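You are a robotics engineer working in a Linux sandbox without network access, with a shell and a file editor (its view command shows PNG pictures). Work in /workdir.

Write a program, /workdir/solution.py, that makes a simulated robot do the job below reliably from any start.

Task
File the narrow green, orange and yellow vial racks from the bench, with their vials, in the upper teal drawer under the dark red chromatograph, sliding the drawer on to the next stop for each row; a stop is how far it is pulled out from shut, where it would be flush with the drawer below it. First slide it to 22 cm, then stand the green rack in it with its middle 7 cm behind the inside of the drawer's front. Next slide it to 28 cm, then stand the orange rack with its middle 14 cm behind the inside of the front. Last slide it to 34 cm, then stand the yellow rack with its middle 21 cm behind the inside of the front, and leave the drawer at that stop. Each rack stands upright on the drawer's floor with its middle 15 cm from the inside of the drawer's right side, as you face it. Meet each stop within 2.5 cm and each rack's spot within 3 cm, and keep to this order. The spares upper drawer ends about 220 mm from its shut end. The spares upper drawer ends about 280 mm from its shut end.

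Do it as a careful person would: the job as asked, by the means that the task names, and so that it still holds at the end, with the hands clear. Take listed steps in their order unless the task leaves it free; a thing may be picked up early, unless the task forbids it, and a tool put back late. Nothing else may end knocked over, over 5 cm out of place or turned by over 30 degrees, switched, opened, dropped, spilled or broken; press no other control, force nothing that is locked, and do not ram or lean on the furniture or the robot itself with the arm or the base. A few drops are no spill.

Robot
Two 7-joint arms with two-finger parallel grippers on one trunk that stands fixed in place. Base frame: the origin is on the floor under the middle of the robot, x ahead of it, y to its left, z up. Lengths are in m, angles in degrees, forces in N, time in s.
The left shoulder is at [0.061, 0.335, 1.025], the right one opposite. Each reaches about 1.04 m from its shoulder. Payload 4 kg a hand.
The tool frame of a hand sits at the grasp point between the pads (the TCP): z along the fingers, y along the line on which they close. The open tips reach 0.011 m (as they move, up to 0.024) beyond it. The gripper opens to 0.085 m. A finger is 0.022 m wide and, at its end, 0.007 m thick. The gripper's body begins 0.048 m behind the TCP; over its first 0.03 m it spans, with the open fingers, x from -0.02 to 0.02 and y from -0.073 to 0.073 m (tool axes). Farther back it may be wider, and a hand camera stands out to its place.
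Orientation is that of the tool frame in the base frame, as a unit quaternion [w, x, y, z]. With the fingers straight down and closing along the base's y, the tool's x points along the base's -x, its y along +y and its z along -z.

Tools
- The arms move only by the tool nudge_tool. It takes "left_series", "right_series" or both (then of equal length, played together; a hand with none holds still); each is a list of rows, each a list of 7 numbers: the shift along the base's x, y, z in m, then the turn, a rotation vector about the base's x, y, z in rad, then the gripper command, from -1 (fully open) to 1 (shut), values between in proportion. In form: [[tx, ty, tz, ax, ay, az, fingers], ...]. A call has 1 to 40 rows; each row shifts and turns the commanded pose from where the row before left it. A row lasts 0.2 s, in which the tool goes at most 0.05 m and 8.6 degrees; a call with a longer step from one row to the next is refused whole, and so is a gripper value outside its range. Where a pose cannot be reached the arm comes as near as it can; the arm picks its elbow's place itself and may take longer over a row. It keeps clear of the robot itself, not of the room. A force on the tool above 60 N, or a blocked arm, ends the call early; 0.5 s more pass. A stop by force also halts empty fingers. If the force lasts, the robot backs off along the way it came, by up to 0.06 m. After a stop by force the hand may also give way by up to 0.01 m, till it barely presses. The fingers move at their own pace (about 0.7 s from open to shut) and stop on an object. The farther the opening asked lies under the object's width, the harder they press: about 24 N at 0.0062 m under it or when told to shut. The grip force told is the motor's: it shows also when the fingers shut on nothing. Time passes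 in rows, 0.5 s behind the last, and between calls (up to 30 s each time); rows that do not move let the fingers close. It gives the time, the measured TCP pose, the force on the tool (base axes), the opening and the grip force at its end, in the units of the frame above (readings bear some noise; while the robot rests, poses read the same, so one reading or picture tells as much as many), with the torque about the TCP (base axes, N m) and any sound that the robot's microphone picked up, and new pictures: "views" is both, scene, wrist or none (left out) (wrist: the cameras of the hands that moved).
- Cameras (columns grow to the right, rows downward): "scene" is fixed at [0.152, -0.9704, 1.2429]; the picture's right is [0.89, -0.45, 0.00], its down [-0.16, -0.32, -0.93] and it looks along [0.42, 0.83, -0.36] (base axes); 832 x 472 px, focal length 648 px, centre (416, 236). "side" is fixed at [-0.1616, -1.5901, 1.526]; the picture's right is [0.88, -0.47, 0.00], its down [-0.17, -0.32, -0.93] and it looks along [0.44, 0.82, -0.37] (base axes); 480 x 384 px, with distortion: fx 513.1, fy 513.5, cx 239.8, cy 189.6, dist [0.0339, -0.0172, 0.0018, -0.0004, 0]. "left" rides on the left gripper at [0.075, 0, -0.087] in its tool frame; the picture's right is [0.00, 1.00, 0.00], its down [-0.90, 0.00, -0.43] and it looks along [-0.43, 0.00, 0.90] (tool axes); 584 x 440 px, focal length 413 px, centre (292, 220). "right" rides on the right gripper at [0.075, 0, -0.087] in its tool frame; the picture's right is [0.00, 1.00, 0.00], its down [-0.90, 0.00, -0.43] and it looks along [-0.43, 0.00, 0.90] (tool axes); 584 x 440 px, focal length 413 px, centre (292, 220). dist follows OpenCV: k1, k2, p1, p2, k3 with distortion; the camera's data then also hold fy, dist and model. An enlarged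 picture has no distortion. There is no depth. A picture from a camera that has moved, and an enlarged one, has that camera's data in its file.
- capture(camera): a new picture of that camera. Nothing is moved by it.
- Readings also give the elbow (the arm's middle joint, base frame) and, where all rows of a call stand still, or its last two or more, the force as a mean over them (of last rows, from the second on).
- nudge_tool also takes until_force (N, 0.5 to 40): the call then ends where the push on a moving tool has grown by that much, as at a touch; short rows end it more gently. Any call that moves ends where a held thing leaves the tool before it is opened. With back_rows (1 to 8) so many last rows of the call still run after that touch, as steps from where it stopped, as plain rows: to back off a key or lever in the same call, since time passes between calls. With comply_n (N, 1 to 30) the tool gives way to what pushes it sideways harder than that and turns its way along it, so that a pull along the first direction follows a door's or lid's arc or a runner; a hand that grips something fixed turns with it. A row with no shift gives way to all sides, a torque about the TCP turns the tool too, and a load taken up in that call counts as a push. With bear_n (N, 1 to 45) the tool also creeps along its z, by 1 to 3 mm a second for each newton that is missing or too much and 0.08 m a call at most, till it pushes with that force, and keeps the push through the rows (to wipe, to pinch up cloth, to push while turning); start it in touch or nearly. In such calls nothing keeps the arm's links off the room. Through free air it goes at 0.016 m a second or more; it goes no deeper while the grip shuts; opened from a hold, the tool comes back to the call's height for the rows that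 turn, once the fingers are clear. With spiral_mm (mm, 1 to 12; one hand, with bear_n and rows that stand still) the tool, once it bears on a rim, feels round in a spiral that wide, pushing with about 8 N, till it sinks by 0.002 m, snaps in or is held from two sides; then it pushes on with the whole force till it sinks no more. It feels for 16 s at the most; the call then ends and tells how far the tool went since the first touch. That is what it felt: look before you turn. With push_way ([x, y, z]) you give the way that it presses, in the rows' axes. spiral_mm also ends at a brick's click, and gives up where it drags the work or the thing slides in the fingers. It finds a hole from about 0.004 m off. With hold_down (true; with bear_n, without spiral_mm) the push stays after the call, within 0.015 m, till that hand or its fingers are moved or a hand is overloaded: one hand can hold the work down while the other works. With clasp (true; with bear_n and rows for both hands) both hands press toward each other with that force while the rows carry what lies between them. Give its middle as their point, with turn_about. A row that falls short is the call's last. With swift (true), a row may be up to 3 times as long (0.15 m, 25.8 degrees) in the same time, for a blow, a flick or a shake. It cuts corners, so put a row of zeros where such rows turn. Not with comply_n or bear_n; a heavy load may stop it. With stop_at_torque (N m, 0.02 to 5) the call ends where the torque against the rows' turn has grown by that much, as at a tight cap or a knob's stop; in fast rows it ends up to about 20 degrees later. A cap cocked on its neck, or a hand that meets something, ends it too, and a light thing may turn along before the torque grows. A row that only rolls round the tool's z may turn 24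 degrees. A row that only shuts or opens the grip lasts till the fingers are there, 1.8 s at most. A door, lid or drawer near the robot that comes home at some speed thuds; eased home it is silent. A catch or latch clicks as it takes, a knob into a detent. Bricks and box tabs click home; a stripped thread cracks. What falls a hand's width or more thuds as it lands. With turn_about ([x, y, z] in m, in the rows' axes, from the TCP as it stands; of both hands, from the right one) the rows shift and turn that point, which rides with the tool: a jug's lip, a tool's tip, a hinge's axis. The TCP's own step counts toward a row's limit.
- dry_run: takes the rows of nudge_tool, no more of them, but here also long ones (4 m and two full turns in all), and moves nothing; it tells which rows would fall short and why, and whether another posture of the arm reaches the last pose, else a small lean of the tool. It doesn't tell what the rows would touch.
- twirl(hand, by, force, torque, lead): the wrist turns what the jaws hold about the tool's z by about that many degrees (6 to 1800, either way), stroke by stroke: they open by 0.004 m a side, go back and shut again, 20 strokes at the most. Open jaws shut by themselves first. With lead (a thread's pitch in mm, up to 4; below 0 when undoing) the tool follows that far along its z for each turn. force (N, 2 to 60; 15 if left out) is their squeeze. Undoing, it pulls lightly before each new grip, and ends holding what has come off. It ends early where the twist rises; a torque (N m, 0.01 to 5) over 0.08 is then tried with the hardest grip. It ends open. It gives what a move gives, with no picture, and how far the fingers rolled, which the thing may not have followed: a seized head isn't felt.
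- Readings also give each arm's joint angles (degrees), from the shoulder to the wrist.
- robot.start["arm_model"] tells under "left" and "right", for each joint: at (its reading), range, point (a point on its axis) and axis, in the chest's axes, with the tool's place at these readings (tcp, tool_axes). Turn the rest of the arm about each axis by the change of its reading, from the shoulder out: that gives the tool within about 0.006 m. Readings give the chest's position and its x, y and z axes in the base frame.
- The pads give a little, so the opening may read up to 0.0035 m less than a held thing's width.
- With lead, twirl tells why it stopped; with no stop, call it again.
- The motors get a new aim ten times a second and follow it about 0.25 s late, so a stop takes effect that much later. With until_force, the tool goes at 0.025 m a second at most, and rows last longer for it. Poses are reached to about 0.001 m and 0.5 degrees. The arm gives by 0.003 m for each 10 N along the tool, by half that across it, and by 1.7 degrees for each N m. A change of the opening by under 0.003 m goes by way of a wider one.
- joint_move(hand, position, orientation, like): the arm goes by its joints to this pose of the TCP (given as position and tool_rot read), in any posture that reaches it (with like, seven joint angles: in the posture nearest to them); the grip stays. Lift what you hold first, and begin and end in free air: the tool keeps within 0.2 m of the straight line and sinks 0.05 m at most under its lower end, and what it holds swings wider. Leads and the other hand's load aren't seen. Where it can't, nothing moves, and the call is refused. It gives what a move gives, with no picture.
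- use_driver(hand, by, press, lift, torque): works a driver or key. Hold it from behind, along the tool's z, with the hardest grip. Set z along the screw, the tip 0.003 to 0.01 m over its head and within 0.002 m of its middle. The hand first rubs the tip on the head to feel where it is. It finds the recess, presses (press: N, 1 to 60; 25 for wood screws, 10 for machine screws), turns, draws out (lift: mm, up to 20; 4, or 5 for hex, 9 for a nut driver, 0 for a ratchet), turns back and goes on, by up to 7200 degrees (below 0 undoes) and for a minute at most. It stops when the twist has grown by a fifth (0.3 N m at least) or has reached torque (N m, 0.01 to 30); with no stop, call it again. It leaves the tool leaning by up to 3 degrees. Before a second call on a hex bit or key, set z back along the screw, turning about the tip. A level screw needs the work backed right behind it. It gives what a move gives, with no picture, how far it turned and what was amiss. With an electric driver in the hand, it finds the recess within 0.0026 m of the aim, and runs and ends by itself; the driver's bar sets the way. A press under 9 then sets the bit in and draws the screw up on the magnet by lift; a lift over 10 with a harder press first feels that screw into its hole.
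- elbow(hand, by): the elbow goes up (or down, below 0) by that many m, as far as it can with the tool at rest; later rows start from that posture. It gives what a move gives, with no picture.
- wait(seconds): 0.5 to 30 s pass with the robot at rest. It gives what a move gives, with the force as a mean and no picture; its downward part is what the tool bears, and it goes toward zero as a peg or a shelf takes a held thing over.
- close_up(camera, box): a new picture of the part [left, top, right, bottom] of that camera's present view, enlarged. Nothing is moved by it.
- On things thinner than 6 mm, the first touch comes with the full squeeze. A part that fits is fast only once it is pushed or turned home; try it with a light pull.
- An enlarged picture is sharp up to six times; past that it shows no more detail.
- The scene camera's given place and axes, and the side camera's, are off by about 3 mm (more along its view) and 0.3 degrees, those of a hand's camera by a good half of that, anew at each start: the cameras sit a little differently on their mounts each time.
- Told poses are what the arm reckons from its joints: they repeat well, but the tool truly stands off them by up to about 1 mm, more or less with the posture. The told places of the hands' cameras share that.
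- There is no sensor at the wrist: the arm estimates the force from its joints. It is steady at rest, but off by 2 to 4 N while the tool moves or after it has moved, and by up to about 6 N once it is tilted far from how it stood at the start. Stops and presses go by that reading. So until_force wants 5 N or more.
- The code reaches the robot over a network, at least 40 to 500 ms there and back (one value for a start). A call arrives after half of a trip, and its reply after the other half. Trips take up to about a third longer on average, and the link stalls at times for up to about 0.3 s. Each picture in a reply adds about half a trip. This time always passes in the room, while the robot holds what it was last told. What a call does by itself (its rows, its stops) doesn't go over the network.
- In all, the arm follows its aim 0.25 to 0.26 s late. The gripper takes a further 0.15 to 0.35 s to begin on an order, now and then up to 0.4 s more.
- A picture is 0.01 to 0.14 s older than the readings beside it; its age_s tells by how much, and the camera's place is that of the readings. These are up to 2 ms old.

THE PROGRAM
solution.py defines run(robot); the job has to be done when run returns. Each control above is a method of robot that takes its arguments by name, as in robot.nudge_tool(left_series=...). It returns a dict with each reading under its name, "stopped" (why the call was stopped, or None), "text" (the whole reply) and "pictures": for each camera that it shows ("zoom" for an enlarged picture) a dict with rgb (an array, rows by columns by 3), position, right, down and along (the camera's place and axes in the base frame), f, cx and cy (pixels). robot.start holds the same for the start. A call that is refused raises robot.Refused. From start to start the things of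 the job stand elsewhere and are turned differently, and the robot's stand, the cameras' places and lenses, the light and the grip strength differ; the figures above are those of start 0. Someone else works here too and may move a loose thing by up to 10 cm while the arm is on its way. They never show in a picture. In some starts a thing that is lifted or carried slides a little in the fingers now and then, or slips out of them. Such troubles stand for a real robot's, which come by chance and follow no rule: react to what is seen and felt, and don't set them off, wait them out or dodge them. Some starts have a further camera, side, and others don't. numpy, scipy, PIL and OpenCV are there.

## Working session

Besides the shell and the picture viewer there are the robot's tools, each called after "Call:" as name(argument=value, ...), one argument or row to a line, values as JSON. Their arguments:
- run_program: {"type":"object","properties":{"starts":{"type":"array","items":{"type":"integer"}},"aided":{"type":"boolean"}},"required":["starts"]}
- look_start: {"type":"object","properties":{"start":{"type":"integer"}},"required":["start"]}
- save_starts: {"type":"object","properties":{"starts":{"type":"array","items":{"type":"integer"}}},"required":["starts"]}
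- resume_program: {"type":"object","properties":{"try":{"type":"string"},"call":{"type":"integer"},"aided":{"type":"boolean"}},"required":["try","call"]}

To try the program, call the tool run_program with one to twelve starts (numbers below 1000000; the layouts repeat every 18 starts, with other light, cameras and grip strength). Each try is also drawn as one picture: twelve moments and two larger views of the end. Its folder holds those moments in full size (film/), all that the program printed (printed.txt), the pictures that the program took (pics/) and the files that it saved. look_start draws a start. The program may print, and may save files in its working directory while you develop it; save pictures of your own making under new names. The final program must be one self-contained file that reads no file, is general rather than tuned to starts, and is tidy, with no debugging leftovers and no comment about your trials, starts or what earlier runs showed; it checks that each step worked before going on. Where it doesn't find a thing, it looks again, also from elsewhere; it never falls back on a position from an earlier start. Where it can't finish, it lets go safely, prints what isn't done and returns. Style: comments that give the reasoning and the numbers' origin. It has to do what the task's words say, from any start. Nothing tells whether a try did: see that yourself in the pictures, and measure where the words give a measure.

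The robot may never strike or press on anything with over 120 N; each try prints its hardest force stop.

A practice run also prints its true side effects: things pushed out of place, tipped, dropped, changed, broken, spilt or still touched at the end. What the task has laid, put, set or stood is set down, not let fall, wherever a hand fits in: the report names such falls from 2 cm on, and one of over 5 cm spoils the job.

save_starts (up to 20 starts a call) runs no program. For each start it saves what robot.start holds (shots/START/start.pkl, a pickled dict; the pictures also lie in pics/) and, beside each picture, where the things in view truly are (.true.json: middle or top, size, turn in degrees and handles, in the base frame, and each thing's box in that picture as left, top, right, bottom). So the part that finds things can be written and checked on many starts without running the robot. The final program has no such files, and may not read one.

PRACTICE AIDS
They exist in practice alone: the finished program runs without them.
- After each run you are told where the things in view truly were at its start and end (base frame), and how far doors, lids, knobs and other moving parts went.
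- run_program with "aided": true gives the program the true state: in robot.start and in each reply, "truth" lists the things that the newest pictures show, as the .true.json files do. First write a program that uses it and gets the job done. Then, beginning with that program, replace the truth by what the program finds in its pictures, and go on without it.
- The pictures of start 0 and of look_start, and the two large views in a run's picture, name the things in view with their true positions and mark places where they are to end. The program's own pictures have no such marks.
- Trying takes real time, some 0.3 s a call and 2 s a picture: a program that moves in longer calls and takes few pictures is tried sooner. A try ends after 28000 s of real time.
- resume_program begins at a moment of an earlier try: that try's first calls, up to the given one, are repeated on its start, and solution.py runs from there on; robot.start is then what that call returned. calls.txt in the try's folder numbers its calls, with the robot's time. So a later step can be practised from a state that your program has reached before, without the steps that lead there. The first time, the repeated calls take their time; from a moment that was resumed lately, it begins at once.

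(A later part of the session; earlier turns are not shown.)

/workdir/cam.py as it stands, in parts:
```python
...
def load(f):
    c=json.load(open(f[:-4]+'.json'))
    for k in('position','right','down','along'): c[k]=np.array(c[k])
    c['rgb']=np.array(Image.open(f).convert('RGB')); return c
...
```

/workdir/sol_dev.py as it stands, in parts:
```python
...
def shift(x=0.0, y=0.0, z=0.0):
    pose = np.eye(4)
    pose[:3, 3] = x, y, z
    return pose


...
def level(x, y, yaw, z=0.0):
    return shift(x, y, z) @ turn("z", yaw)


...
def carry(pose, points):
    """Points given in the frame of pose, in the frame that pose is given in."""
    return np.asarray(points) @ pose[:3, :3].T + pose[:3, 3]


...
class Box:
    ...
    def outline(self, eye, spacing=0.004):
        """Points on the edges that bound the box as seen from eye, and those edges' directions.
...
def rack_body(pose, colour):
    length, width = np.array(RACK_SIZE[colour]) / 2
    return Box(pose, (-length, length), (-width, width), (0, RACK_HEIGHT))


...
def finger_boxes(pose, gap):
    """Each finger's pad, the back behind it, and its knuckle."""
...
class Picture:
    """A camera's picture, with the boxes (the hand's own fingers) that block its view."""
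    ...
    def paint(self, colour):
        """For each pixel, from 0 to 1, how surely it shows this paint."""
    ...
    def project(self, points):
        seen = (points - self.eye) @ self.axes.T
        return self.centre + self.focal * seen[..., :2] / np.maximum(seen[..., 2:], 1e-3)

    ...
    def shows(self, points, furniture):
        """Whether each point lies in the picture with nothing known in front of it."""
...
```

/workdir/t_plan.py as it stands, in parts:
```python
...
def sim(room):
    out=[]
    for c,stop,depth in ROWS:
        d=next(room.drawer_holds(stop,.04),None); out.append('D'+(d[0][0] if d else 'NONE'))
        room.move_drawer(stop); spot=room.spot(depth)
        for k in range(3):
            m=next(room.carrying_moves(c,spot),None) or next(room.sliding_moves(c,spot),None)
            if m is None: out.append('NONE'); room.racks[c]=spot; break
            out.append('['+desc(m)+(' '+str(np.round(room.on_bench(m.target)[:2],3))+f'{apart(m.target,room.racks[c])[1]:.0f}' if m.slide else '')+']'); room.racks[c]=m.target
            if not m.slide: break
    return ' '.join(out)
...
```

```bash
cd /workdir && sed -i 's/spot=room.spot(depth)/spot=room.spot(depth+SET_BACK)/' t_plan.py && OPENBLAS_NUM_THREADS=1 timeout 550 python3 t_plan.py $(seq 0 17)
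```

```text
0 [ 0.65  -0.061] Dr [r  c0.47 p30 r3 s10 a-0] Dr [r  c0.11 p0 r4 s0 a0] Dr [r  c0.14 p10 r4 s0 a-0] 0.4
1 [0.7   0.289] Dl [l  c0.11 p20 r-0 s0 a-0] Dl [l  c1.23 p30 r3 s28 a-0] Dr [r  c0.81 p-30 r-3 s20 a0] 0.4
2 [0.75  0.339] Dl [l SLIDE c2.30 p30 r-0 s0 a-43 [ 0.056 -0.158]0] [l  c0.22 p20 r4 s0 a-0] Dl [l  c1.23 p30 r3 s28 a-0] Dl [r  c1.76 p-40 r-6 s28 a0] 1.2
3 [0.7   0.289] Dl [l SLIDE c3.35 p55 r-0 s0 a-48 [ 0.06  -0.157]15] [l  c0.22 p20 r-0 s10 a-0] Dl [l  c1.23 p30 r3 s28 a-0] Dr [r  c0.81 p-30 r-3 s20 a0] 1.5
4 [0.7   0.089] Dl [r  c1.00 p40 r6 s10 a-0] Dr [r  c0.47 p-30 r3 s10 a0] Dr [r  c0.44 p0 r8 s0 a0] 0.3
5 [ 0.65  -0.061] Dr [r SLIDE c1.98 p55 r-0 s0 a-32 [ 0.072 -0.153]15] [r  c0.22 p20 r-0 s10 a-0] Dr [r  c0.11 p0 r4 s0 a0] Dr [r  c0.14 p10 r4 s0 a-0] 1.3
6 [ 0.65  -0.061] Dr [l SLIDE c3.07 p45 r-0 s0 a-48 [ 0.053 -0.146]15] [r  c0.27 p20 r-0 s0 a-12] Dr [r  c0.11 p0 r4 s0 a0] Dr [r  c0.14 p10 r4 s0 a-0] 1.3
7 [0.7   0.089] Dl [l  c0.85 p50 r-0 s0 a-12] Dr [r  c0.47 p-30 r3 s10 a0] Dr [r  c0.44 p0 r8 s0 a0] 0.3
8 [0.8   0.089] Dl [l SLIDE c1.98 p55 r-0 s0 a-32 [ 0.072 -0.162]0] [r  c0.44 p40 r-0 s0 a-0] Dl [r SLIDE c1.68 p-50 r3 s28 a0 [ 0.065 -0.279]45] [r  c0.47 p-30 r-3 s10 a0] Dl [r  c1.76 p40 r6 s28 a-0] 1.2
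9 [ 0.6   -0.111] Dr [r  c0.00 p0 r-0 s0 a0] Dr [r  c0.00 p0 r-0 s0 a0] Dr [r  c0.03 p10 r-0 s0 a-0] 0.3
10 [0.65  0.139] Dl [l  c1.00 p40 r-3 s20 a-0] Dr [r  c0.22 p-20 r4 s0 a0] Dr [r  c0.11 p0 r4 s0 a-0] 0.4
11 [0.6   0.489] Dl [l  c0.00 p0 r-0 s0 a0] Dl [l  c0.00 p0 r-0 s0 a0] Dl [l  c0.03 p10 r-0 s0 a-0] 0.3
12 [0.7   0.289] Dl [l  c0.11 p20 r-0 s0 a-0] Dl [l  c1.23 p30 r3 s28 a-0] Dr [r  c0.81 p-30 r-3 s20 a0] 0.4
13 [ 0.65  -0.061] Dr [r  c0.81 p50 r-0 s10 a-0] Dr [r  c0.11 p0 r4 s0 a0] Dr [r  c0.14 p10 r4 s0 a-0] 0.3
14 [0.7   0.089] Dl [l SLIDE c4.30 p45 r-0 s0 a-58 [ 0.066 -0.152]15] [r  c0.22 p20 r-0 s10 a-0] Dr [r  c0.47 p-30 r3 s10 a0] Dr [r  c0.44 p0 r8 s0 a0] 1.3
15 [0.8   0.189] Dl [l  c2.01 p50 r-5 s28 a-0] Dl [r SLIDE c1.68 p-50 r3 s28 a0 [ 0.05  -0.279]45] [r  c0.47 p-30 r-3 s10 a0] Dl [r SLIDE c1.68 p-50 r3 s28 a0 [ 0.065 -0.419]45] [r  c0.47 p-30 r-3 s10 a0] 1.1
16 [ 0.65  -0.061] Dr [l SLIDE c3.92 p45 r-0 s0 a-55 [ 0.046 -0.145]15] [r  c0.22 p20 r-0 s10 a-0] Dr [r  c0.11 p0 r4 s0 a0] Dr [r  c0.14 p10 r4 s0 a-0] 1.4
17 [ 0.77  -0.149] Dr [r  c1.76 p40 r6 s28 a-0] Dr [r  c0.00 p0 r0 s0 a-0] Dl [r  c0.00 p0 r0 s0 a-0] 0.6
```

Call:
run_program(
  starts=[1,2,3,4,5,6],
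  aided=true,
)

```text
start 1: the program ran to its end; ended at 241 s after 149 calls; force stops 0; side effects: none; picture: runs/005_start1/film.png
truly, at the start (base frame, m): spares upper drawer middle [0.81, 0.289, 0.734], slid to 0.08 (shut 0.0, open 0.36); vial rack middle [0.772, 0.126, 0.885], turned 0.0 degrees; spares upper drawer top [0.88, 0.289, 0.708], turned -90.0 degrees; vial rack middle [0.78, 0.01, 0.885], turned -90.0 degrees; vial rack middle [0.78, -0.13, 0.885], turned -90.0 degrees; flame chromatograph oven door middle [0.747, 0.543, 1.106], turned to 0.0 degrees (shut 0.0, open 105.0); autosampler vial middle [0.75, 0.115, 0.896], turned -90.0 degrees; autosampler vial middle [0.769, -0.012, 0.896], turned -180.0 degrees; autosampler vial middle [0.769, -0.034, 0.896], turned -180.0 degrees; flame chromatograph power switch middle [0.725, 0.269, 0.944], turned to 20.0 degrees (shut 0.0, open 20.0); autosampler vial middle [0.769, -0.086, 0.896], turned -180.0 degrees; autosampler vial middle [0.772, 0.115, 0.896], turned -90.0 degrees; autosampler vial middle [0.791, 0.01, 0.896], turned -180.0 degrees; autosampler vial middle [0.791, -0.086, 0.896], turned -180.0 degrees; flame chromatograph flame key middle [0.727, 0.291, 1.187], slid to -0.0 (shut 0.0, open 0.002); autosampler vial middle [0.791, -0.13, 0.896], turned -180.0 degrees
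truly, at the end (base frame, m): spares upper drawer middle [0.553, 0.289, 0.734], slid to 0.3373 (shut 0.0, open 0.36); vial rack middle [0.468, 0.095, 0.718], turned -90.0 degrees; spares upper drawer top [0.623, 0.289, 0.708], turned -90.0 degrees; vial rack middle [0.536, 0.095, 0.718], turned 90.0 degrees; vial rack middle [0.609, 0.096, 0.718], turned -90.0 degrees; flame chromatograph oven door middle [0.747, 0.543, 1.106], turned to 0.0 degrees (shut 0.0, open 105.0)
truly, parts that move: spares upper drawer slides from 0 (shut) to 360 (open) mm: 80 at the start, 80 to 337.3 on the way, 337.3 at the end; flame chromatograph oven door turns from 0 (shut) to 105 (open) degrees: 0 at the start, 0 to 0 on the way, 0 at the end; flame chromatograph power switch turns from 0 (shut) to 20 (open) degrees: 20 at the start, 20 to 20 on the way, 20 at the end; flame chromatograph flame key slides from 0 (shut) to 2 (open) mm: -0 at the start, -0 to -0 on the way, -0 at the end; flame chromatograph start key slides from 0 (shut) to 2 (open) mm: -0 at the start, -0 to -0 on the way, -0 at the end; flame chromatograph cool key slides from 0 (shut) to 2 (open) mm: -0 at the start, -0 to -0 on the way, -0 at the end; flame chromatograph stop key slides from 0 (shut) to 2 (open) mm: -0 at the start, -0 to -0 on the way, -0 at the end
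The drawer stands 8.3 cm out.
cpu 5

start 2: the program ran to its end; ended at 229 s after 170 calls; force stops 0; side effects: none; picture: runs/005_start2/film.png
truly, at the start (base frame, m): spares upper drawer middle [0.86, 0.339, 0.734], slid to 0.08 (shut 0.0, open 0.36); vial rack middle [0.806, 0.226, 0.885], turned 0.0 degrees; vial rack middle [0.83, 0.06, 0.885], turned -90.0 degrees; vial rack middle [0.83, -0.08, 0.885], turned -90.0 degrees; autosampler vial middle [0.819, -0.124, 0.896], turned 180.0 degrees; autosampler vial middle [0.819, -0.036, 0.896], turned 180.0 degrees; autosampler vial middle [0.819, 0.016, 0.896], turned 180.0 degrees; autosampler vial middle [0.819, 0.038, 0.896], turned 180.0 degrees; autosampler vial middle [0.841, -0.08, 0.896], turned 180.0 degrees; autosampler vial middle [0.841, -0.102, 0.896], turned 180.0 degrees; flame chromatograph cool key middle [0.777, 0.297, 1.187], slid to -0.0 (shut 0.0, open 0.002); autosampler vial middle [0.841, -0.036, 0.896], turned 180.0 degrees; flame chromatograph flame key middle [0.777, 0.341, 1.187], slid to -0.0 (shut 0.0, open 0.002); flame chromatograph stop key middle [0.777, 0.297, 1.217], slid to -0.0 (shut 0.0, open 0.002); flame chromatograph start key middle [0.777, 0.341, 1.217], slid to -0.0 (shut 0.0, open 0.002)
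truly, at the end (base frame, m): spares upper drawer middle [0.664, 0.339, 0.734], slid to 0.2758 (shut 0.0, open 0.36); vial rack middle [0.581, 0.146, 0.718], turned -90.0 degrees; spares upper drawer top [0.734, 0.339, 0.708], turned -90.0 degrees; vial rack middle [0.83, 0.06, 0.885], turned -90.0 degrees; vial rack middle [0.83, -0.08, 0.885], turned -90.0 degrees; autosampler vial middle [0.841, 0.06, 0.896], turned 180.0 degrees; autosampler vial middle [0.819, 0.038, 0.896], turned 180.0 degrees; autosampler vial middle [0.819, 0.016, 0.896], turned 180.0 degrees; autosampler vial middle [0.819, -0.036, 0.896], turned 180.0 degrees; autosampler vial middle [0.841, -0.036, 0.896], turned 180.0 degrees; autosampler vial middle [0.937, 0.157, 0.897], turned -90.0 degrees; autosampler vial middle [0.916, 0.181, 0.897], turned -90.0 degrees; autosampler vial middle [0.841, -0.08, 0.896], turned 180.0 degrees; autosampler vial middle [0.841, -0.102, 0.896], turned 180.0 degrees; autosampler vial middle [0.981, 0.155, 0.897], turned -90.0 degrees; vial rack middle [0.95, 0.19, 0.885], turned -93.0 degrees
truly, parts that move: spares upper drawer slides from 0 (shut) to 360 (open) mm: 80 at the start, 79.6 to 275.8 on the way, 275.8 at the end; flame chromatograph cool key slides from 0 (shut) to 2 (open) mm: -0 at the start, -0 to -0 on the way, -0 at the end; flame chromatograph flame key slides from 0 (shut) to 2 (open) mm: -0 at the start, -0 to -0 on the way, -0 at the end; flame chromatograph stop key slides from 0 (shut) to 2 (open) mm: -0 at the start, -0 to -0 on the way, -0 at the end; flame chromatograph start key slides from 0 (shut) to 2 (open) mm: -0 at the start, -0 to -0 on the way, -0 at the end; flame chromatograph power switch turns from 0 (shut)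 to 20 (open) degrees: 20 at the start, 20 to 20 on the way, 20 at the end; flame chromatograph oven door turns from 0 (shut) to 105 (open) degrees: 0 at the start, 0 to 0 on the way, 0 at the end; spares lower drawer slides from 0 (shut) to 360 (open) mm: 0 at the start, 0 to 0 on the way, 0 at the end
The drawer stands 8.4 cm out.
Setback: the green rack is no longer where it was seen.
Setback: the orange rack is no longer where it was seen.
Setback: the orange rack is no longer where it was seen.
Setback: the orange rack is no longer where it was seen.
Setback: the orange rack is no longer where it was seen.
Setback: the orange rack is no longer where it was seen.
Setback: the orange rack is no longer where it was seen.
Setback: the orange rack is no longer where it was seen.
Setback: the orange rack is no longer where it was seen.
Setback: the orange rack is no longer where it was seen.
Setback: the orange rack is no longer where it was seen.
Stopped: ten goes were not enough. Not done: file the orange rack; slide the drawer to 34 cm; file the yellow rack; take the hands clear.
cpu 14

start 3: the program ran to its end; ended at 344 s after 218 calls; force stops 0; side effects: none; picture: runs/005_start3/film.png
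truly, at the start (base frame, m): spares upper drawer middle [0.81, 0.289, 0.734], slid to 0.08 (shut 0.0, open 0.36); vial rack middle [0.775, 0.162, 0.885], turned 0.0 degrees; spares upper drawer top [0.88, 0.289, 0.708], turned -90.0 degrees; vial rack middle [0.78, 0.01, 0.885], turned -90.0 degrees; vial rack middle [0.78, -0.13, 0.885], turned -90.0 degrees; autosampler vial middle [0.769, -0.086, 0.896], turned 180.0 degrees; autosampler vial middle [0.769, -0.034, 0.896], turned 180.0 degrees; autosampler vial middle [0.769, -0.012, 0.896], turned 180.0 degrees; autosampler vial middle [0.769, -0.174, 0.896], turned 180.0 degrees; autosampler vial middle [0.791, -0.086, 0.896], turned 180.0 degrees; autosampler vial middle [0.791, -0.13, 0.896], turned 180.0 degrees; autosampler vial middle [0.791, -0.152, 0.896], turned 180.0 degrees; flame chromatograph oven door middle [0.747, 0.542, 1.106], turned to 0.0 degrees (shut 0.0, open 105.0); autosampler vial middle [0.791, 0.01, 0.896], turned 180.0 degrees; flame chromatograph power switch middle [0.725, 0.269, 0.944], turned to 20.0 degrees (shut 0.0, open 20.0); autosampler vial middle [0.753, 0.151, 0.896], turned -90.0 degrees
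truly, at the end (base frame, m): spares upper drawer middle [0.553, 0.289, 0.734], slid to 0.3371 (shut 0.0, open 0.36); vial rack middle [0.47, 0.093, 0.718], turned -90.0 degrees; spares upper drawer top [0.623, 0.289, 0.708], turned -90.0 degrees; vial rack middle [0.535, 0.092, 0.718], turned 91.0 degrees; vial rack middle [0.611, 0.092, 0.718], turned -90.0 degrees; flame chromatograph oven door middle [0.747, 0.542, 1.106], turned to 0.0 degrees (shut 0.0, open 105.0)
truly, parts that move: spares upper drawer slides from 0 (shut) to 360 (open) mm: 80 at the start, 80 to 337.1 on the way, 337.1 at the end; flame chromatograph oven door turns from 0 (shut) to 105 (open) degrees: 0 at the start, 0 to 0 on the way, 0 at the end; flame chromatograph power switch turns from 0 (shut) to 20 (open) degrees: 20 at the start, 20 to 20 on the way, 20 at the end; flame chromatograph start key slides from 0 (shut) to 2 (open) mm: -0 at the start, -0 to -0 on the way, -0 at the end; flame chromatograph stop key slides from 0 (shut) to 2 (open) mm: -0 at the start, -0 to -0 on the way, -0 at the end; flame chromatograph flame key slides from 0 (shut) to 2 (open) mm: -0 at the start, -0 to -0 on the way, -0 at the end; flame chromatograph cool key slides from 0 (shut) to 2 (open) mm: -0 at the start, -0 to -0 on the way, -0 at the end
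The drawer stands 8.2 cm out.
Setback: the hand met something on its way in to the green rack.
Setback: the hand met something on its way in to the green rack.
Setback: the hand met something on its way in to the green rack.
Setback: the hand met something on its way in to the green rack.
Setback: the hand met something on its way in to the green rack.
Setback: the hand met something on its way in to the green rack.
cpu 14

start 4: the program ran to its end; ended at 159 s after 91 calls; force stops 0; side effects: none; picture: runs/005_start4/film.png
truly, at the start (base frame, m): spares upper drawer middle [0.81, 0.089, 0.734], slid to 0.08 (shut 0.0, open 0.36); vial rack middle [0.774, -0.059, 0.885], turned 0.0 degrees; spares upper drawer top [0.88, 0.089, 0.708], turned -90.0 degrees; vial rack middle [0.78, -0.19, 0.885], turned -90.0 degrees; vial rack middle [0.78, -0.33, 0.885], turned -90.0 degrees; autosampler vial middle [0.769, -0.286, 0.896], turned -180.0 degrees; autosampler vial middle [0.769, -0.234, 0.896], turned -180.0 degrees; autosampler vial middle [0.769, -0.212, 0.896], turned -180.0 degrees; autosampler vial middle [0.769, -0.374, 0.896], turned -180.0 degrees; autosampler vial middle [0.791, -0.286, 0.896], turned -180.0 degrees; autosampler vial middle [0.791, -0.33, 0.896], turned -180.0 degrees; autosampler vial middle [0.791, -0.352, 0.896], turned -180.0 degrees; autosampler vial middle [0.791, -0.19, 0.896], turned -180.0 degrees; flame chromatograph oven door middle [0.747, 0.343, 1.106], turned to 0.0 degrees (shut 0.0, open 105.0); autosampler vial middle [0.752, -0.07, 0.896], turned -90.0 degrees; autosampler vial middle [0.774, -0.07, 0.896], turned -90.0 degrees
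truly, at the end (base frame, m): spares upper drawer middle [0.672, 0.089, 0.734], slid to 0.2177 (shut 0.0, open 0.36); vial rack middle [0.774, -0.059, 0.885], turned 0.0 degrees; spares upper drawer top [0.742, 0.089, 0.708], turned -90.0 degrees; vial rack middle [0.78, -0.19, 0.885], turned -90.0 degrees; vial rack middle [0.78, -0.33, 0.885], turned -90.0 degrees; autosampler vial middle [0.774, -0.07, 0.896], turned -90.0 degrees; autosampler vial middle [0.752, -0.07, 0.896], turned -90.0 degrees; autosampler vial middle [0.818, -0.048, 0.896], turned -90.0 degrees; autosampler vial middle [0.866, -0.069, 0.897], turned -90.0 degrees; autosampler vial middle [0.869, -0.025, 0.897], turned -90.0 degrees; flame chromatograph power switch middle [0.725, 0.069, 0.944], turned to 20.0 degrees (shut 0.0, open 20.0); autosampler vial middle [0.887, -0.092, 0.897], turned -90.0 degrees; autosampler vial middle [0.791, -0.19, 0.896], turned -180.0 degrees; vial rack middle [0.9, -0.06, 0.885], turned -93.0 degrees; autosampler vial middle [0.912, -0.05, 0.897], turned -90.0 degrees; autosampler vial middle [0.769, -0.212, 0.896], turned -180.0 degrees
truly, parts that move: spares upper drawer slides from 0 (shut) to 360 (open) mm: 80 at the start, 79.8 to 217.7 on the way, 217.7 at the end; flame chromatograph oven door turns from 0 (shut) to 105 (open) degrees: 0 at the start, 0 to 0 on the way, 0 at the end; flame chromatograph flame key slides from 0 (shut) to 2 (open) mm: -0 at the start, -0 to -0 on the way, -0 at the end; flame chromatograph start key slides from 0 (shut) to 2 (open) mm: -0 at the start, -0 to -0 on the way, -0 at the end; flame chromatograph cool key slides from 0 (shut) to 2 (open) mm: -0 at the start, -0 to -0 on the way, -0 at the end; flame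 chromatograph stop key slides from 0 (shut) to 2 (open) mm: -0 at the start, -0 to -0 on the way, -0 at the end; flame chromatograph power switch turns from 0 (shut) to 20 (open) degrees: 20 at the start, 20 to 20 on the way, 20 at the end
The drawer stands 8.2 cm out.
Setback: the green rack is no longer where it was seen.
Setback: the green rack is no longer where it was seen.
Setback: the green rack is no longer where it was seen.
Setback: the green rack is no longer where it was seen.
Setback: the green rack is no longer where it was seen.
Setback: the green rack is no longer where it was seen.
Setback: the green rack is no longer where it was seen.
Setback: the green rack is no longer where it was seen.
Setback: the green rack is no longer where it was seen.
Setback: the green rack is no longer where it was seen.
Stopped: ten goes were not enough. Not done: file the green rack; slide the drawer to 28 cm; file the orange rack; slide the drawer to 34 cm; file the yellow rack; take the hands clear.
cpu 6

start 5: the program ran to its end; ended at 243 s after 124 calls; force stops 0; side effects: none; picture: runs/005_start5/film.png
truly, at the start (base frame, m): spares upper drawer middle [0.76, -0.061, 0.734], slid to 0.08 (shut 0.0, open 0.36); vial rack middle [0.722, -0.199, 0.885], turned 0.0 degrees; spares upper drawer top [0.83, -0.061, 0.708], turned -90.0 degrees; vial rack middle [0.73, -0.34, 0.885], turned -90.0 degrees; vial rack middle [0.73, -0.48, 0.885], turned -90.0 degrees; flame chromatograph power switch middle [0.675, -0.081, 0.944], turned to 20.0 degrees (shut 0.0, open 20.0); autosampler vial middle [0.719, -0.362, 0.896], turned 180.0 degrees; autosampler vial middle [0.719, -0.384, 0.896], turned 180.0 degrees; autosampler vial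 middle [0.719, -0.436, 0.896], turned 180.0 degrees; autosampler vial middle [0.741, -0.34, 0.896], turned 180.0 degrees; autosampler vial middle [0.7, -0.21, 0.896], turned -90.0 degrees; autosampler vial middle [0.741, -0.436, 0.896], turned 180.0 degrees; autosampler vial middle [0.722, -0.21, 0.896], turned -90.0 degrees; autosampler vial middle [0.741, -0.48, 0.896], turned 180.0 degrees; autosampler vial middle [0.719, -0.524, 0.896], turned 180.0 degrees; autosampler vial middle [0.741, -0.502, 0.896], turned 180.0 degrees
truly, at the end (base frame, m): spares upper drawer middle [0.5, -0.061, 0.734], slid to 0.3403 (shut 0.0, open 0.36); vial rack middle [0.418, -0.252, 0.718], turned -89.0 degrees; spares upper drawer top [0.57, -0.061, 0.708], turned -90.0 degrees; vial rack middle [0.485, -0.255, 0.718], turned -90.0 degrees; vial rack middle [0.555, -0.257, 0.718], turned -90.0 degrees
truly, parts that move: spares upper drawer slides from 0 (shut) to 360 (open) mm: 80 at the start, 79.9 to 340.3 on the way, 340.3 at the end; flame chromatograph power switch turns from 0 (shut) to 20 (open) degrees: 20 at the start, 20 to 20 on the way, 20 at the end; flame chromatograph oven door turns from 0 (shut) to 105 (open) degrees: 0 at the start, 0 to 0 on the way, 0 at the end; flame chromatograph cool key slides from 0 (shut) to 2 (open) mm: -0 at the start, -0 to -0 on the way, -0 at the end; flame chromatograph stop key slides from 0 (shut) to 2 (open) mm: -0 at the start, -0 to -0 on the way, -0 at the end; flame chromatograph flame key slides from 0 (shut) to 2 (open) mm: -0 at the start, -0 to -0 on the way, -0 at the end; flame chromatograph start key slides from 0 (shut) to 2 (open) mm: -0 at the start, -0 to -0 on the way, -0 at the end
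The drawer stands 8.1 cm out.
cpu 4

start 6: the program ran to its end; ended at 280 s after 146 calls; force stops 0; side effects: none; picture: runs/005_start6/film.png
truly, at the start (base frame, m): spares upper drawer middle [0.76, -0.061, 0.734], slid to 0.08 (shut 0.0, open 0.36); vial rack middle [0.718, -0.177, 0.885], turned 0.0 degrees; vial rack middle [0.73, -0.34, 0.885], turned -90.0 degrees; vial rack middle [0.73, -0.48, 0.885], turned -90.0 degrees; flame chromatograph power switch middle [0.675, -0.081, 0.944], turned to 20.0 degrees (shut 0.0, open 20.0); flame chromatograph oven door middle [0.697, 0.192, 1.106], turned to 0.0 degrees (shut 0.0, open 105.0); autosampler vial middle [0.719, -0.384, 0.896], turned 180.0 degrees; autosampler vial middle [0.719, -0.436, 0.896], turned 180.0 degrees; autosampler vial middle [0.719, -0.362, 0.896], turned 180.0 degrees; autosampler vial middle [0.741, -0.436, 0.896], turned 180.0 degrees; autosampler vial middle [0.719, -0.524, 0.896], turned 180.0 degrees; autosampler vial middle [0.741, -0.34, 0.896], turned 180.0 degrees; autosampler vial middle [0.741, -0.48, 0.896], turned 180.0 degrees; flame chromatograph flame key middle [0.677, -0.059, 1.187], slid to -0.0 (shut 0.0, open 0.002); autosampler vial middle [0.741, -0.502, 0.896], turned 180.0 degrees; flame chromatograph start key middle [0.677, -0.059, 1.217], slid to -0.0 (shut 0.0, open 0.002)
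truly, at the end (base frame, m): spares upper drawer middle [0.498, -0.061, 0.734], slid to 0.3421 (shut 0.0, open 0.36); vial rack middle [0.416, -0.253, 0.718], turned 90.0 degrees; spares upper drawer top [0.568, -0.061, 0.708], turned -90.0 degrees; vial rack middle [0.484, -0.253, 0.718], turned -91.0 degrees; vial rack middle [0.549, -0.252, 0.718], turned -90.0 degrees
truly, parts that move: spares upper drawer slides from 0 (shut) to 360 (open) mm: 80 at the start, 78.8 to 342.1 on the way, 342.1 at the end; flame chromatograph power switch turns from 0 (shut) to 20 (open) degrees: 20 at the start, 20 to 20 on the way, 20 at the end; flame chromatograph oven door turns from 0 (shut) to 105 (open) degrees: 0 at the start, 0 to 0 on the way, 0 at the end; flame chromatograph flame key slides from 0 (shut) to 2 (open) mm: -0 at the start, -0 to -0 on the way, -0 at the end; flame chromatograph start key slides from 0 (shut) to 2 (open) mm: -0 at the start, -0 to -0 on the way, -0 at the end; flame chromatograph cool key slides from 0 (shut) to 2 (open) mm: -0 at the start, -0 to -0 on the way, -0 at the end; flame chromatograph stop key slides from 0 (shut) to 2 (open) mm: -0 at the start, -0 to -0 on the way, -0 at the end
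The drawer stands 7.7 cm out.
cpu 6
```

```bash
cd /workdir && sed -n '/22 cm/,$p' runs/005_start4/log.txt | head -30 | cut -c1-200; echo; sed -n '/22 cm/,$p' runs/005_start3/log.txt | head -40 | cut -c1-200; ls runs/005_start4/pics | head -30
```

```text
Done: slide the drawer to 22 cm.
33 75.1 l 7 [0.5978, -0.1624, 1.1384] [47, 35, -16, 62, 54, 58, -75] 0.0851 [0.4, -1.1, -0.1] 
34 PIC left [0.2177, ([0.774, -0.059, 0.885], 0.0, 0), ([0.78, -0.19, 0.885], -90.0, 0), ([0.78, -0.33, 0.885], -90.0, 0)]
   fit green [-0.0045 -0.0008 -0.3813] [0.0003 0.0002 0.2691] 0.95 [ 0.7727 -0.0565  0.885 ]
   fit orange [ 0.0017  0.0013 -0.2774] [0.0004 0.0003 0.4741] 0.93 [ 0.7796 -0.1886  0.885 ]
   fit yellow [ 0.0021  0.0017 -0.6625] [0.0003 0.0002 0.4353] 0.79 [ 0.7793 -0.3308  0.885 ]
   fit blue [ 0.0077  0.0018 -0.1995] [0.0002 0.0002 0.3017] 0.91 [ 0.9015 -0.0565  0.885 ]
36 79.4 l 8 [0.7639, -0.0596, 0.9468] [40, 67, -8, 25, 45, 74, -79] 0.0851 [-1.9, -0.7, -0.3] 
37 PIC left [0.2177, ([0.774, -0.059, 0.885], 0.0, 0), ([0.78, -0.19, 0.885], -90.0, 0), ([0.78, -0.33, 0.885], -90.0, 0), ([0.9, -0.06, 0.885], -93.0, 0)]
   fit green [ 0.0036 -0.0022  0.0916] [0.0002 0.0001 0.2053] 0.55 [ 0.7763 -0.0587  0.885 ]
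Setback: the green rack is no longer where it was seen.
39 83.4 l 8 [0.5975, -0.1626, 1.1389] [48, 35, -14, 62, 54, 57, -75] 0.0851 [0.1, -1.3, 0.0] 
40 PIC left [0.2177, ([0.774, -0.059, 0.885], 0.0, 0), ([0.78, -0.19, 0.885], -90.0, 0), ([0.78, -0.33, 0.885], -90.0, 0)]
   fit green [-0.0047 -0.0007 -0.2718] [0.0003 0.0002 0.2566] 0.99 [ 0.7729 -0.0564  0.885 ]
   fit orange [ 0.0018  0.0014 -0.264 ] [0.0004 0.0003 0.5027] 0.93 [ 0.7798 -0.1887  0.885 ]
   fit yellow [ 0.002   0.0016 -0.4549] [0.0003 0.0002 0.4228] 0.8 [ 0.7797 -0.3311  0.885 ]
   fit blue [ 0.0084  0.0016 -0.1989] [0.0002 0.0002 0.2973] 0.91 [ 0.9016 -0.0566  0.885 ]
42 87.9 l 8 [0.7636, -0.0592, 0.9471] [40, 67, -8, 26, 46, 74, -79] 0.0851 [-0.7, -1.2, 0.0] 
43 PIC left [0.2177, ([0.774, -0.059, 0.885], 0.0, 0), ([0.78, -0.19, 0.885], -90.0, 0), ([0.78, -0.33, 0.885], -90.0, 0), ([0.9, -0.06, 0.885], -93.0, 0)]
   fit green [ 0.0033 -0.0023 -0.0911] [0.0002 0.0001 0.2024] 0.55 [ 0.7761 -0.0587  0.885 ]
Setback: the green rack is no longer where it was seen.
45 91.8 l 8 [0.5971, -0.1624, 1.1387] [48, 35, -15, 63, 54, 57, -75] 0.0851 [0.0, -0.5, 0.7] 
46 PIC left [0.2177, ([0.774, -0.059, 0.885], 0.0, 0), ([0.78, -0.19, 0.885], -90.0, 0), ([0.78, -0.33, 0.885], -90.0, 0)]
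   fit green [-0.0047 -0.0008 -0.3384] [0.0003 0.0001 0.2456] 0.98 [ 0.7727 -0.0565  0.885 ]
   fit orange [ 0.0017  0.0013 -0.3096] [0.0004 0.0003 0.4698] 0.93 [ 0.7796 -0.1887  0.885 ]
   fit yellow [ 0.0019  0.0014 -0.3664] [0.0003 0.0002 0.4083] 0.81 [ 0.7795 -0.331   0.885 ]
   fit blue [ 0.0079  0.002  -0.2481] [0.0002 0.0002 0.2986] 0.91 [ 0.9013 -0.0567  0.885 ]
48 96.8 l 8 [0.7647, -0.0606, 0.9483] [41, 67, -7, 24, 45, 74, -79] 0.0851 [-0.7, -1.0, -1.2] 
49 PIC left [0.2177, ([0.774, -0.059, 0.885], 0.0, 0), ([0.78, -0.19, 0.885], -90.0, 0), ([0.78, -0.33, 0.885], -90.0, 0), ([0.9, -0.06, 0.885], -93.0, 0)]
   fit green [ 0.0037 -0.0018 -0.119 ] [0.0002 0.0001 0.2065] 0.57 [ 0.7764 -0.0583  0.885 ]

Done: slide the drawer to 22 cm.
33 62.1 l 8 [0.6432, -0.0109, 1.1358] [68, 32, 48, 70, -2, 50, -32] 0.0852 [0.0, 0.1, -0.4] 
34 PIC left [0.2184, ([0.775, 0.162, 0.885], 0.0, 0), ([0.78, 0.01, 0.885], -90.0, 0), ([0.78, -0.13, 0.885], -90.0, 0)]
   fit green [ 0.003   0.0024 -0.1765] [0.0002 0.0001 0.2413] 0.98 [0.772  0.1596 0.885 ]
   fit orange [-0.0006  0.0009  0.0329] [0.0002 0.0002 0.3344] 0.97 [0.7763 0.0082 0.885 ]
   fit yellow [ 0.0013  0.0012 -0.1102] [0.0002 0.0002 0.2951] 0.86 [ 0.7756 -0.1314  0.885 ]
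   fit blue [0.0049 0.0029 0.1611] [0.0003 0.0002 0.4111] 0.95 [0.8972 0.1379 0.885 ]
36 65.9 l 8 [0.7193, 0.1604, 0.9428] [47, 39, 36, 107, -3, -12, -25] 0.0583 [-0.2, 0.2, -0.4] 
37 PIC left [0.2184, ([0.775, 0.162, 0.885], 0.0, 0), ([0.78, 0.01, 0.885], -90.0, 0), ([0.78, -0.13, 0.885], -90.0, 0), ([0.9, 0.14, 0.885], -93.0, 0)]
   fit green [ 0.0002 -0.0008  0.0056] [0.0001 0.0001 0.1074] 0.88 [0.7718 0.1604 0.885 ]
38 67.2 l 2 [0.7197, 0.1608, 0.9427] [46, 39, 36, 107, -3, -12, -25] 0.0583 [-0.1, 1.4, 0.2] 
39 69.9 l 7 [0.7189, 0.1601, 0.9067] [46, 44, 35, 108, -4, -18, -26] 0.0583 [-1.3, -0.4, -0.9] stopped in row 7 (left hand): the force on the tool changed by as much as was asked; the commanded pose n
40 71.3 l 3 [0.7201, 0.1607, 0.943] [45, 39, 35, 107, -2, -13, -24] 0.0583 [0.6, -0.3, -0.3] 
Setback: the hand met something on its way in to the green rack.
42 73.8 l 8 [0.6437, -0.0103, 1.1356] [68, 32, 48, 70, -3, 50, -31] 0.0852 [0.1, 0.5, 0.1] 
43 PIC left [0.2184, ([0.775, 0.162, 0.885], 0.0, 0), ([0.78, 0.01, 0.885], -90.0, 0), ([0.78, -0.13, 0.885], -90.0, 0)]
   fit green [-0.0033 -0.0015 -0.8207] [0.0002 0.0001 0.2498] 0.96 [0.7717 0.1596 0.885 ]
   fit orange [-0.0006  0.0005 -0.0763] [0.0002 0.0002 0.3   ] 0.97 [0.776  0.0082 0.885 ]
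   fit yellow [ 0.0013  0.0013 -0.0294] [0.0002 0.0002 0.2805] 0.86 [ 0.7752 -0.1315  0.885 ]
   fit blue [0.0046 0.003  0.0571] [0.0003 0.0002 0.4036] 0.96 [0.8967 0.1376 0.885 ]
45 77.3 l 8 [0.7201, 0.1608, 0.9418] [45, 39, 34, 107, -2, -12, -24] 0.0583 [-1.1, 0.2, -1.5] 
46 PIC left [0.2184, ([0.775, 0.162, 0.885], 0.0, 0), ([0.78, 0.01, 0.885], -90.0, 0), ([0.78, -0.13, 0.885], -90.0, 0), ([0.9, 0.14, 0.885], -93.0, 0)]
   fit green [ 0.0006  0.0007 -0.0551] [0.0001 0.0001 0.1093] 0.87 [0.7723 0.1603 0.885 ]
47 78.6 l 2 [0.7205, 0.1613, 0.9417] [44, 39, 34, 107, -2, -12, -24] 0.0583 [-2.0, -0.8, 0.4] 
48 81.2 l 7 [0.7205, 0.1605, 0.9102] [44, 42, 33, 108, -3, -16, -25] 0.0583 [-2.0, -1.0, -2.2] stopped in row 7 (left hand): the force on the tool changed by as much as was asked; the commanded pose n
49 82.5 l 3 [0.7212, 0.1612, 0.9422] [45, 39, 34, 107, -3, -13, -23] 0.0583 [-1.0, -1.6, -2.1] 
Setback: the hand met something on its way in to the green rack.
51 84.9 l 8 [0.6438, -0.0102, 1.1354] [70, 32, 51, 71, -4, 49, -30] 0.0852 [-1.2, -0.5, -0.2] 
52 PIC left [0.2184, ([0.775, 0.162, 0.885], 0.0, 0), ([0.78, 0.01, 0.885], -90.0, 0), ([0.78, -0.13, 0.885], -90.0, 0)]
   fit green [-0.0035 -0.0009 -1.8121] [0.0002 0.0001 0.243 ] 0.96 [0.7719 0.1595 0.885 ]
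   fit orange [-0.0005  0.0007  0.3234] [0.0002 0.0002 0.3783] 0.97 [0.7761 0.0082 0.885 ]
   fit yellow [0.0015 0.001  0.3727] [0.0002 0.0002 0.2961] 0.86 [ 0.7755 -0.1314  0.885 ]
   fit blue [ 0.0054  0.0031 -0.1065] [0.0002 0.0002 0.3907] 0.95 [0.8967 0.1377 0.885 ]
54 88.3 l 8 [0.7205, 0.1606, 0.9412] [45, 39, 34, 107, -4, -13, -23] 0.0583 [-1.5, -0.9, -1.3] 
55 PIC left [0.2184, ([0.775, 0.162, 0.885], 0.0, 0), ([0.78, 0.01, 0.885], -90.0, 0), ([0.78, -0.13, 0.885], -90.0, 0), ([0.9, 0.14, 0.885], -93.0, 0)]
   fit green [0.0002 0.0009 0.0379] [0.0001 0.0001 0.1104] 0.91 [0.7721 0.1604 0.885 ]
56 89.6 l 2 [0.7211, 0.1613, 0.9421] [45, 39, 34, 107, -4, -13, -23] 0.0583 [-1.9, -0.1, -1.1] 
57 92.1 l 7 [0.7205, 0.1615, 0.9101] [44, 43, 33, 108, -5, -17, -24] 0.0583 [-2.9, 0.8, -0.5] stopped in row 7 (left hand): the force on the tool changed by as much as was asked; the commanded pose no
58 93.3 l 3 [0.7206, 0.1605, 0.9418] [45, 39, 34, 107, -4, -13, -22] 0.0583 [-2.4, 0.0, 1.5] 
Setback: the hand met something on its way in to the green rack.
000_left.json
000_left.png
000_right.json
000_right.png
000_scene.json
000_scene.png
000_side.json
000_side.png
006_right.json
006_right.png
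007_left.json
007_left.png
008_scene.json
008_scene.png
020_right.json
020_right.png
024_right.json
024_right.png
041_left.json
041_left.png
044_left.json
044_left.png
048_left.json
048_left.png
052_left.json
052_left.png
055_left.json
055_left.png
059_left.json
059_left.png
```

```bash
cd /workdir && grep -B3 Setback runs/005_start2/log.txt | head -14 | cut -c1-200; ls runs/005_start2/pics/*.png | tr '\n' ' ' | sed 's/runs.005_start2.pics.//g'
```

```text
36 62.6 l 8 [0.7581, 0.2286, 0.9449] [21, 36, 14, 94, -2, 6, -10] 0.0583 [-2.8, -0.8, 1.5] 
37 PIC left [0.2144, ([0.806, 0.226, 0.885], 0.0, 0), ([0.83, 0.06, 0.885], -90.0, 0), ([0.83, -0.08, 0.885], -90.0, 0), ([0.95, 0.19, 0.885], -93.0, 0)]
   fit green [0.0019 0.0026 0.8815] [0.0001 0.0001 0.1775] 0.59 [0.8068 0.2259 0.885 ]
Setback: the green rack is no longer where it was seen.
--
91 142.7 l 12 [0.8253, 0.0676, 0.9473] [3, 67, -42, 28, 19, 67, 53] 0.0751 [0.5, -0.1, 0.7] 
92 PIC left [0.2758, ([0.581, 0.146, 0.718], -90.0, 0), ([0.83, 0.06, 0.885], -90.0, 0), ([0.83, -0.08, 0.885], -90.0, 0), ([0.95, 0.19, 0.885], -93.0, 0)]
   fit orange [-0.0044  0.     -1.2271] [0.0001 0.0001 0.1573] 0.51 [0.8308 0.0578 0.885 ]
Setback: the orange rack is no longer where it was seen.
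--
100 152.4 l 12 [0.8259, 0.0676, 0.9454] [5, 65, -31, 28, 9, 66, 47] 0.0853 [-0.6, 0.2, -1.5] 
101 PIC left [0.2758, ([0.581, 0.146, 0.718], -90.0, 0), ([0.83, 0.06, 0.885], -90.0, 0), ([0.83, -0.08, 0.885], -90.0, 0), ([0.95, 0.19, 0.885], -93.0, 0)]
   fit orange [-0.0045 -0.     -0.9798] [0.0001 0.0001 0.1544] 0.5 [0.831  0.0577 0.885 ]
Setback: the orange rack is no longer where it was seen.
000_left.png 000_right.png 000_scene.png 000_side.png 005_right.png 006_left.png 007_scene.png 019_right.png 022_right.png 038_left.png 041_left.png 045_left.png 048_left.png 052_left.png 063_left.png 067_left.png 076_left.png 079_left.png 089_left.png 102_left.png 105_left.png 108_left.png 112_left.png 115_left.png 118_left.png 122_left.png 125_left.png 128_left.png 132_left.png 135_left.png 138_left.png 142_left.png 145_left.png 148_left.png 152_left.png 155_left.png 158_left.png 162_left.png 165_left.png 168_left.png 171_left.png 175_left.png 178_left.png 181_left.png 185_left.png 188_left.png 191_left.png 194_left.png 198_left.png 
```

```bash
cd /workdir && cat > rp.py <<'EOF'
"""Load a run's captures: list of (n, camera, Picture data, truth, readings, file)."""
import pickle,glob,json,os,sys
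import numpy as np
from PIL import Image
import sol_dev as S
from scipy.spatial.transform import Rotation
def caps(run):
    meta=pickle.load(open(f'{run}/meta.pkl','rb'))
    files=[f for f in sorted(glob.glob(f'{run}/pics/*.png')) if not os.path.basename(f).startswith('000')]
    assert len(files)==len(meta),(len(files),len(meta))
    for m,f in zip(meta,files): m['file']=f
    return {m['n']:m for m in meta}
def pose(m):
    c=m['camera']; w,x,y,z=m['readings'][c+'_tool_rot']; p=S.shift(*m['readings'][c+'_position']); p[:3,:3]=Rotation.from_quat([x,y,z,w]).as_matrix(); return p
def data(m):
    d=json.load(open(m['file'][:-4]+'.json')); d['rgb']=np.array(Image.open(m['file']).convert('RGB')); return d
def pic(m):
    c=m['camera']
    return S.Picture(data(m),S.finger_boxes(pose(m),m['readings'][c+'_finger_gap']) if c in S.SIDES else ())
def racks(m):
    return [S.level(*t['centre'][:2],t['yaw'],t['centre'][2]-.01) for t in m['truth'] or [] if t['name']=='vial rack' and t['size'][0]>.1]
if __name__=='__main__':
    import cv2
    rows=[]
    for a in sys.argv[1:]:
        run,n,col=a.split(':'); m=caps('runs/'+run)[int(n)]; p=pic(m); rgb=data(m)['rgb'].copy()
        mask=np.uint8(np.dstack([p.paint(col)*200]*3))
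        for r in racks(m):
            b=S.rack_body(r,'green'); l,_=b.outline(p.eye,.002); P=S.carry(b.pose,l); sh=p.shows(P,())
            for (u,v),s in zip(p.project(P),sh):
                if abs(u)<2000 and abs(v)<2000: cv2.circle(mask,(int(round(u)),int(round(v))),1,(255,0,0) if s else (0,0,255),-1)
        rows.append(np.hstack([rgb,mask]))
    Image.fromarray(np.vstack(rows)).save('pics/dbg.png')
EOF
cat runs/005_start4/pics/052_left.json; python3 rp.py 005_start4:37:green 005_start2:92:orange 005_start3:37:green
```

```text
{"position": [0.5826, -0.1502, 1.2517], "right": [-0.0953, -0.9914, 0.0899], "down": [-0.9132, 0.0511, -0.4042], "along": [0.3961, -0.1206, -0.9102], "f": 412.9, "cx": 292.0, "cy": 220.0, "age_s": 0.051}
```

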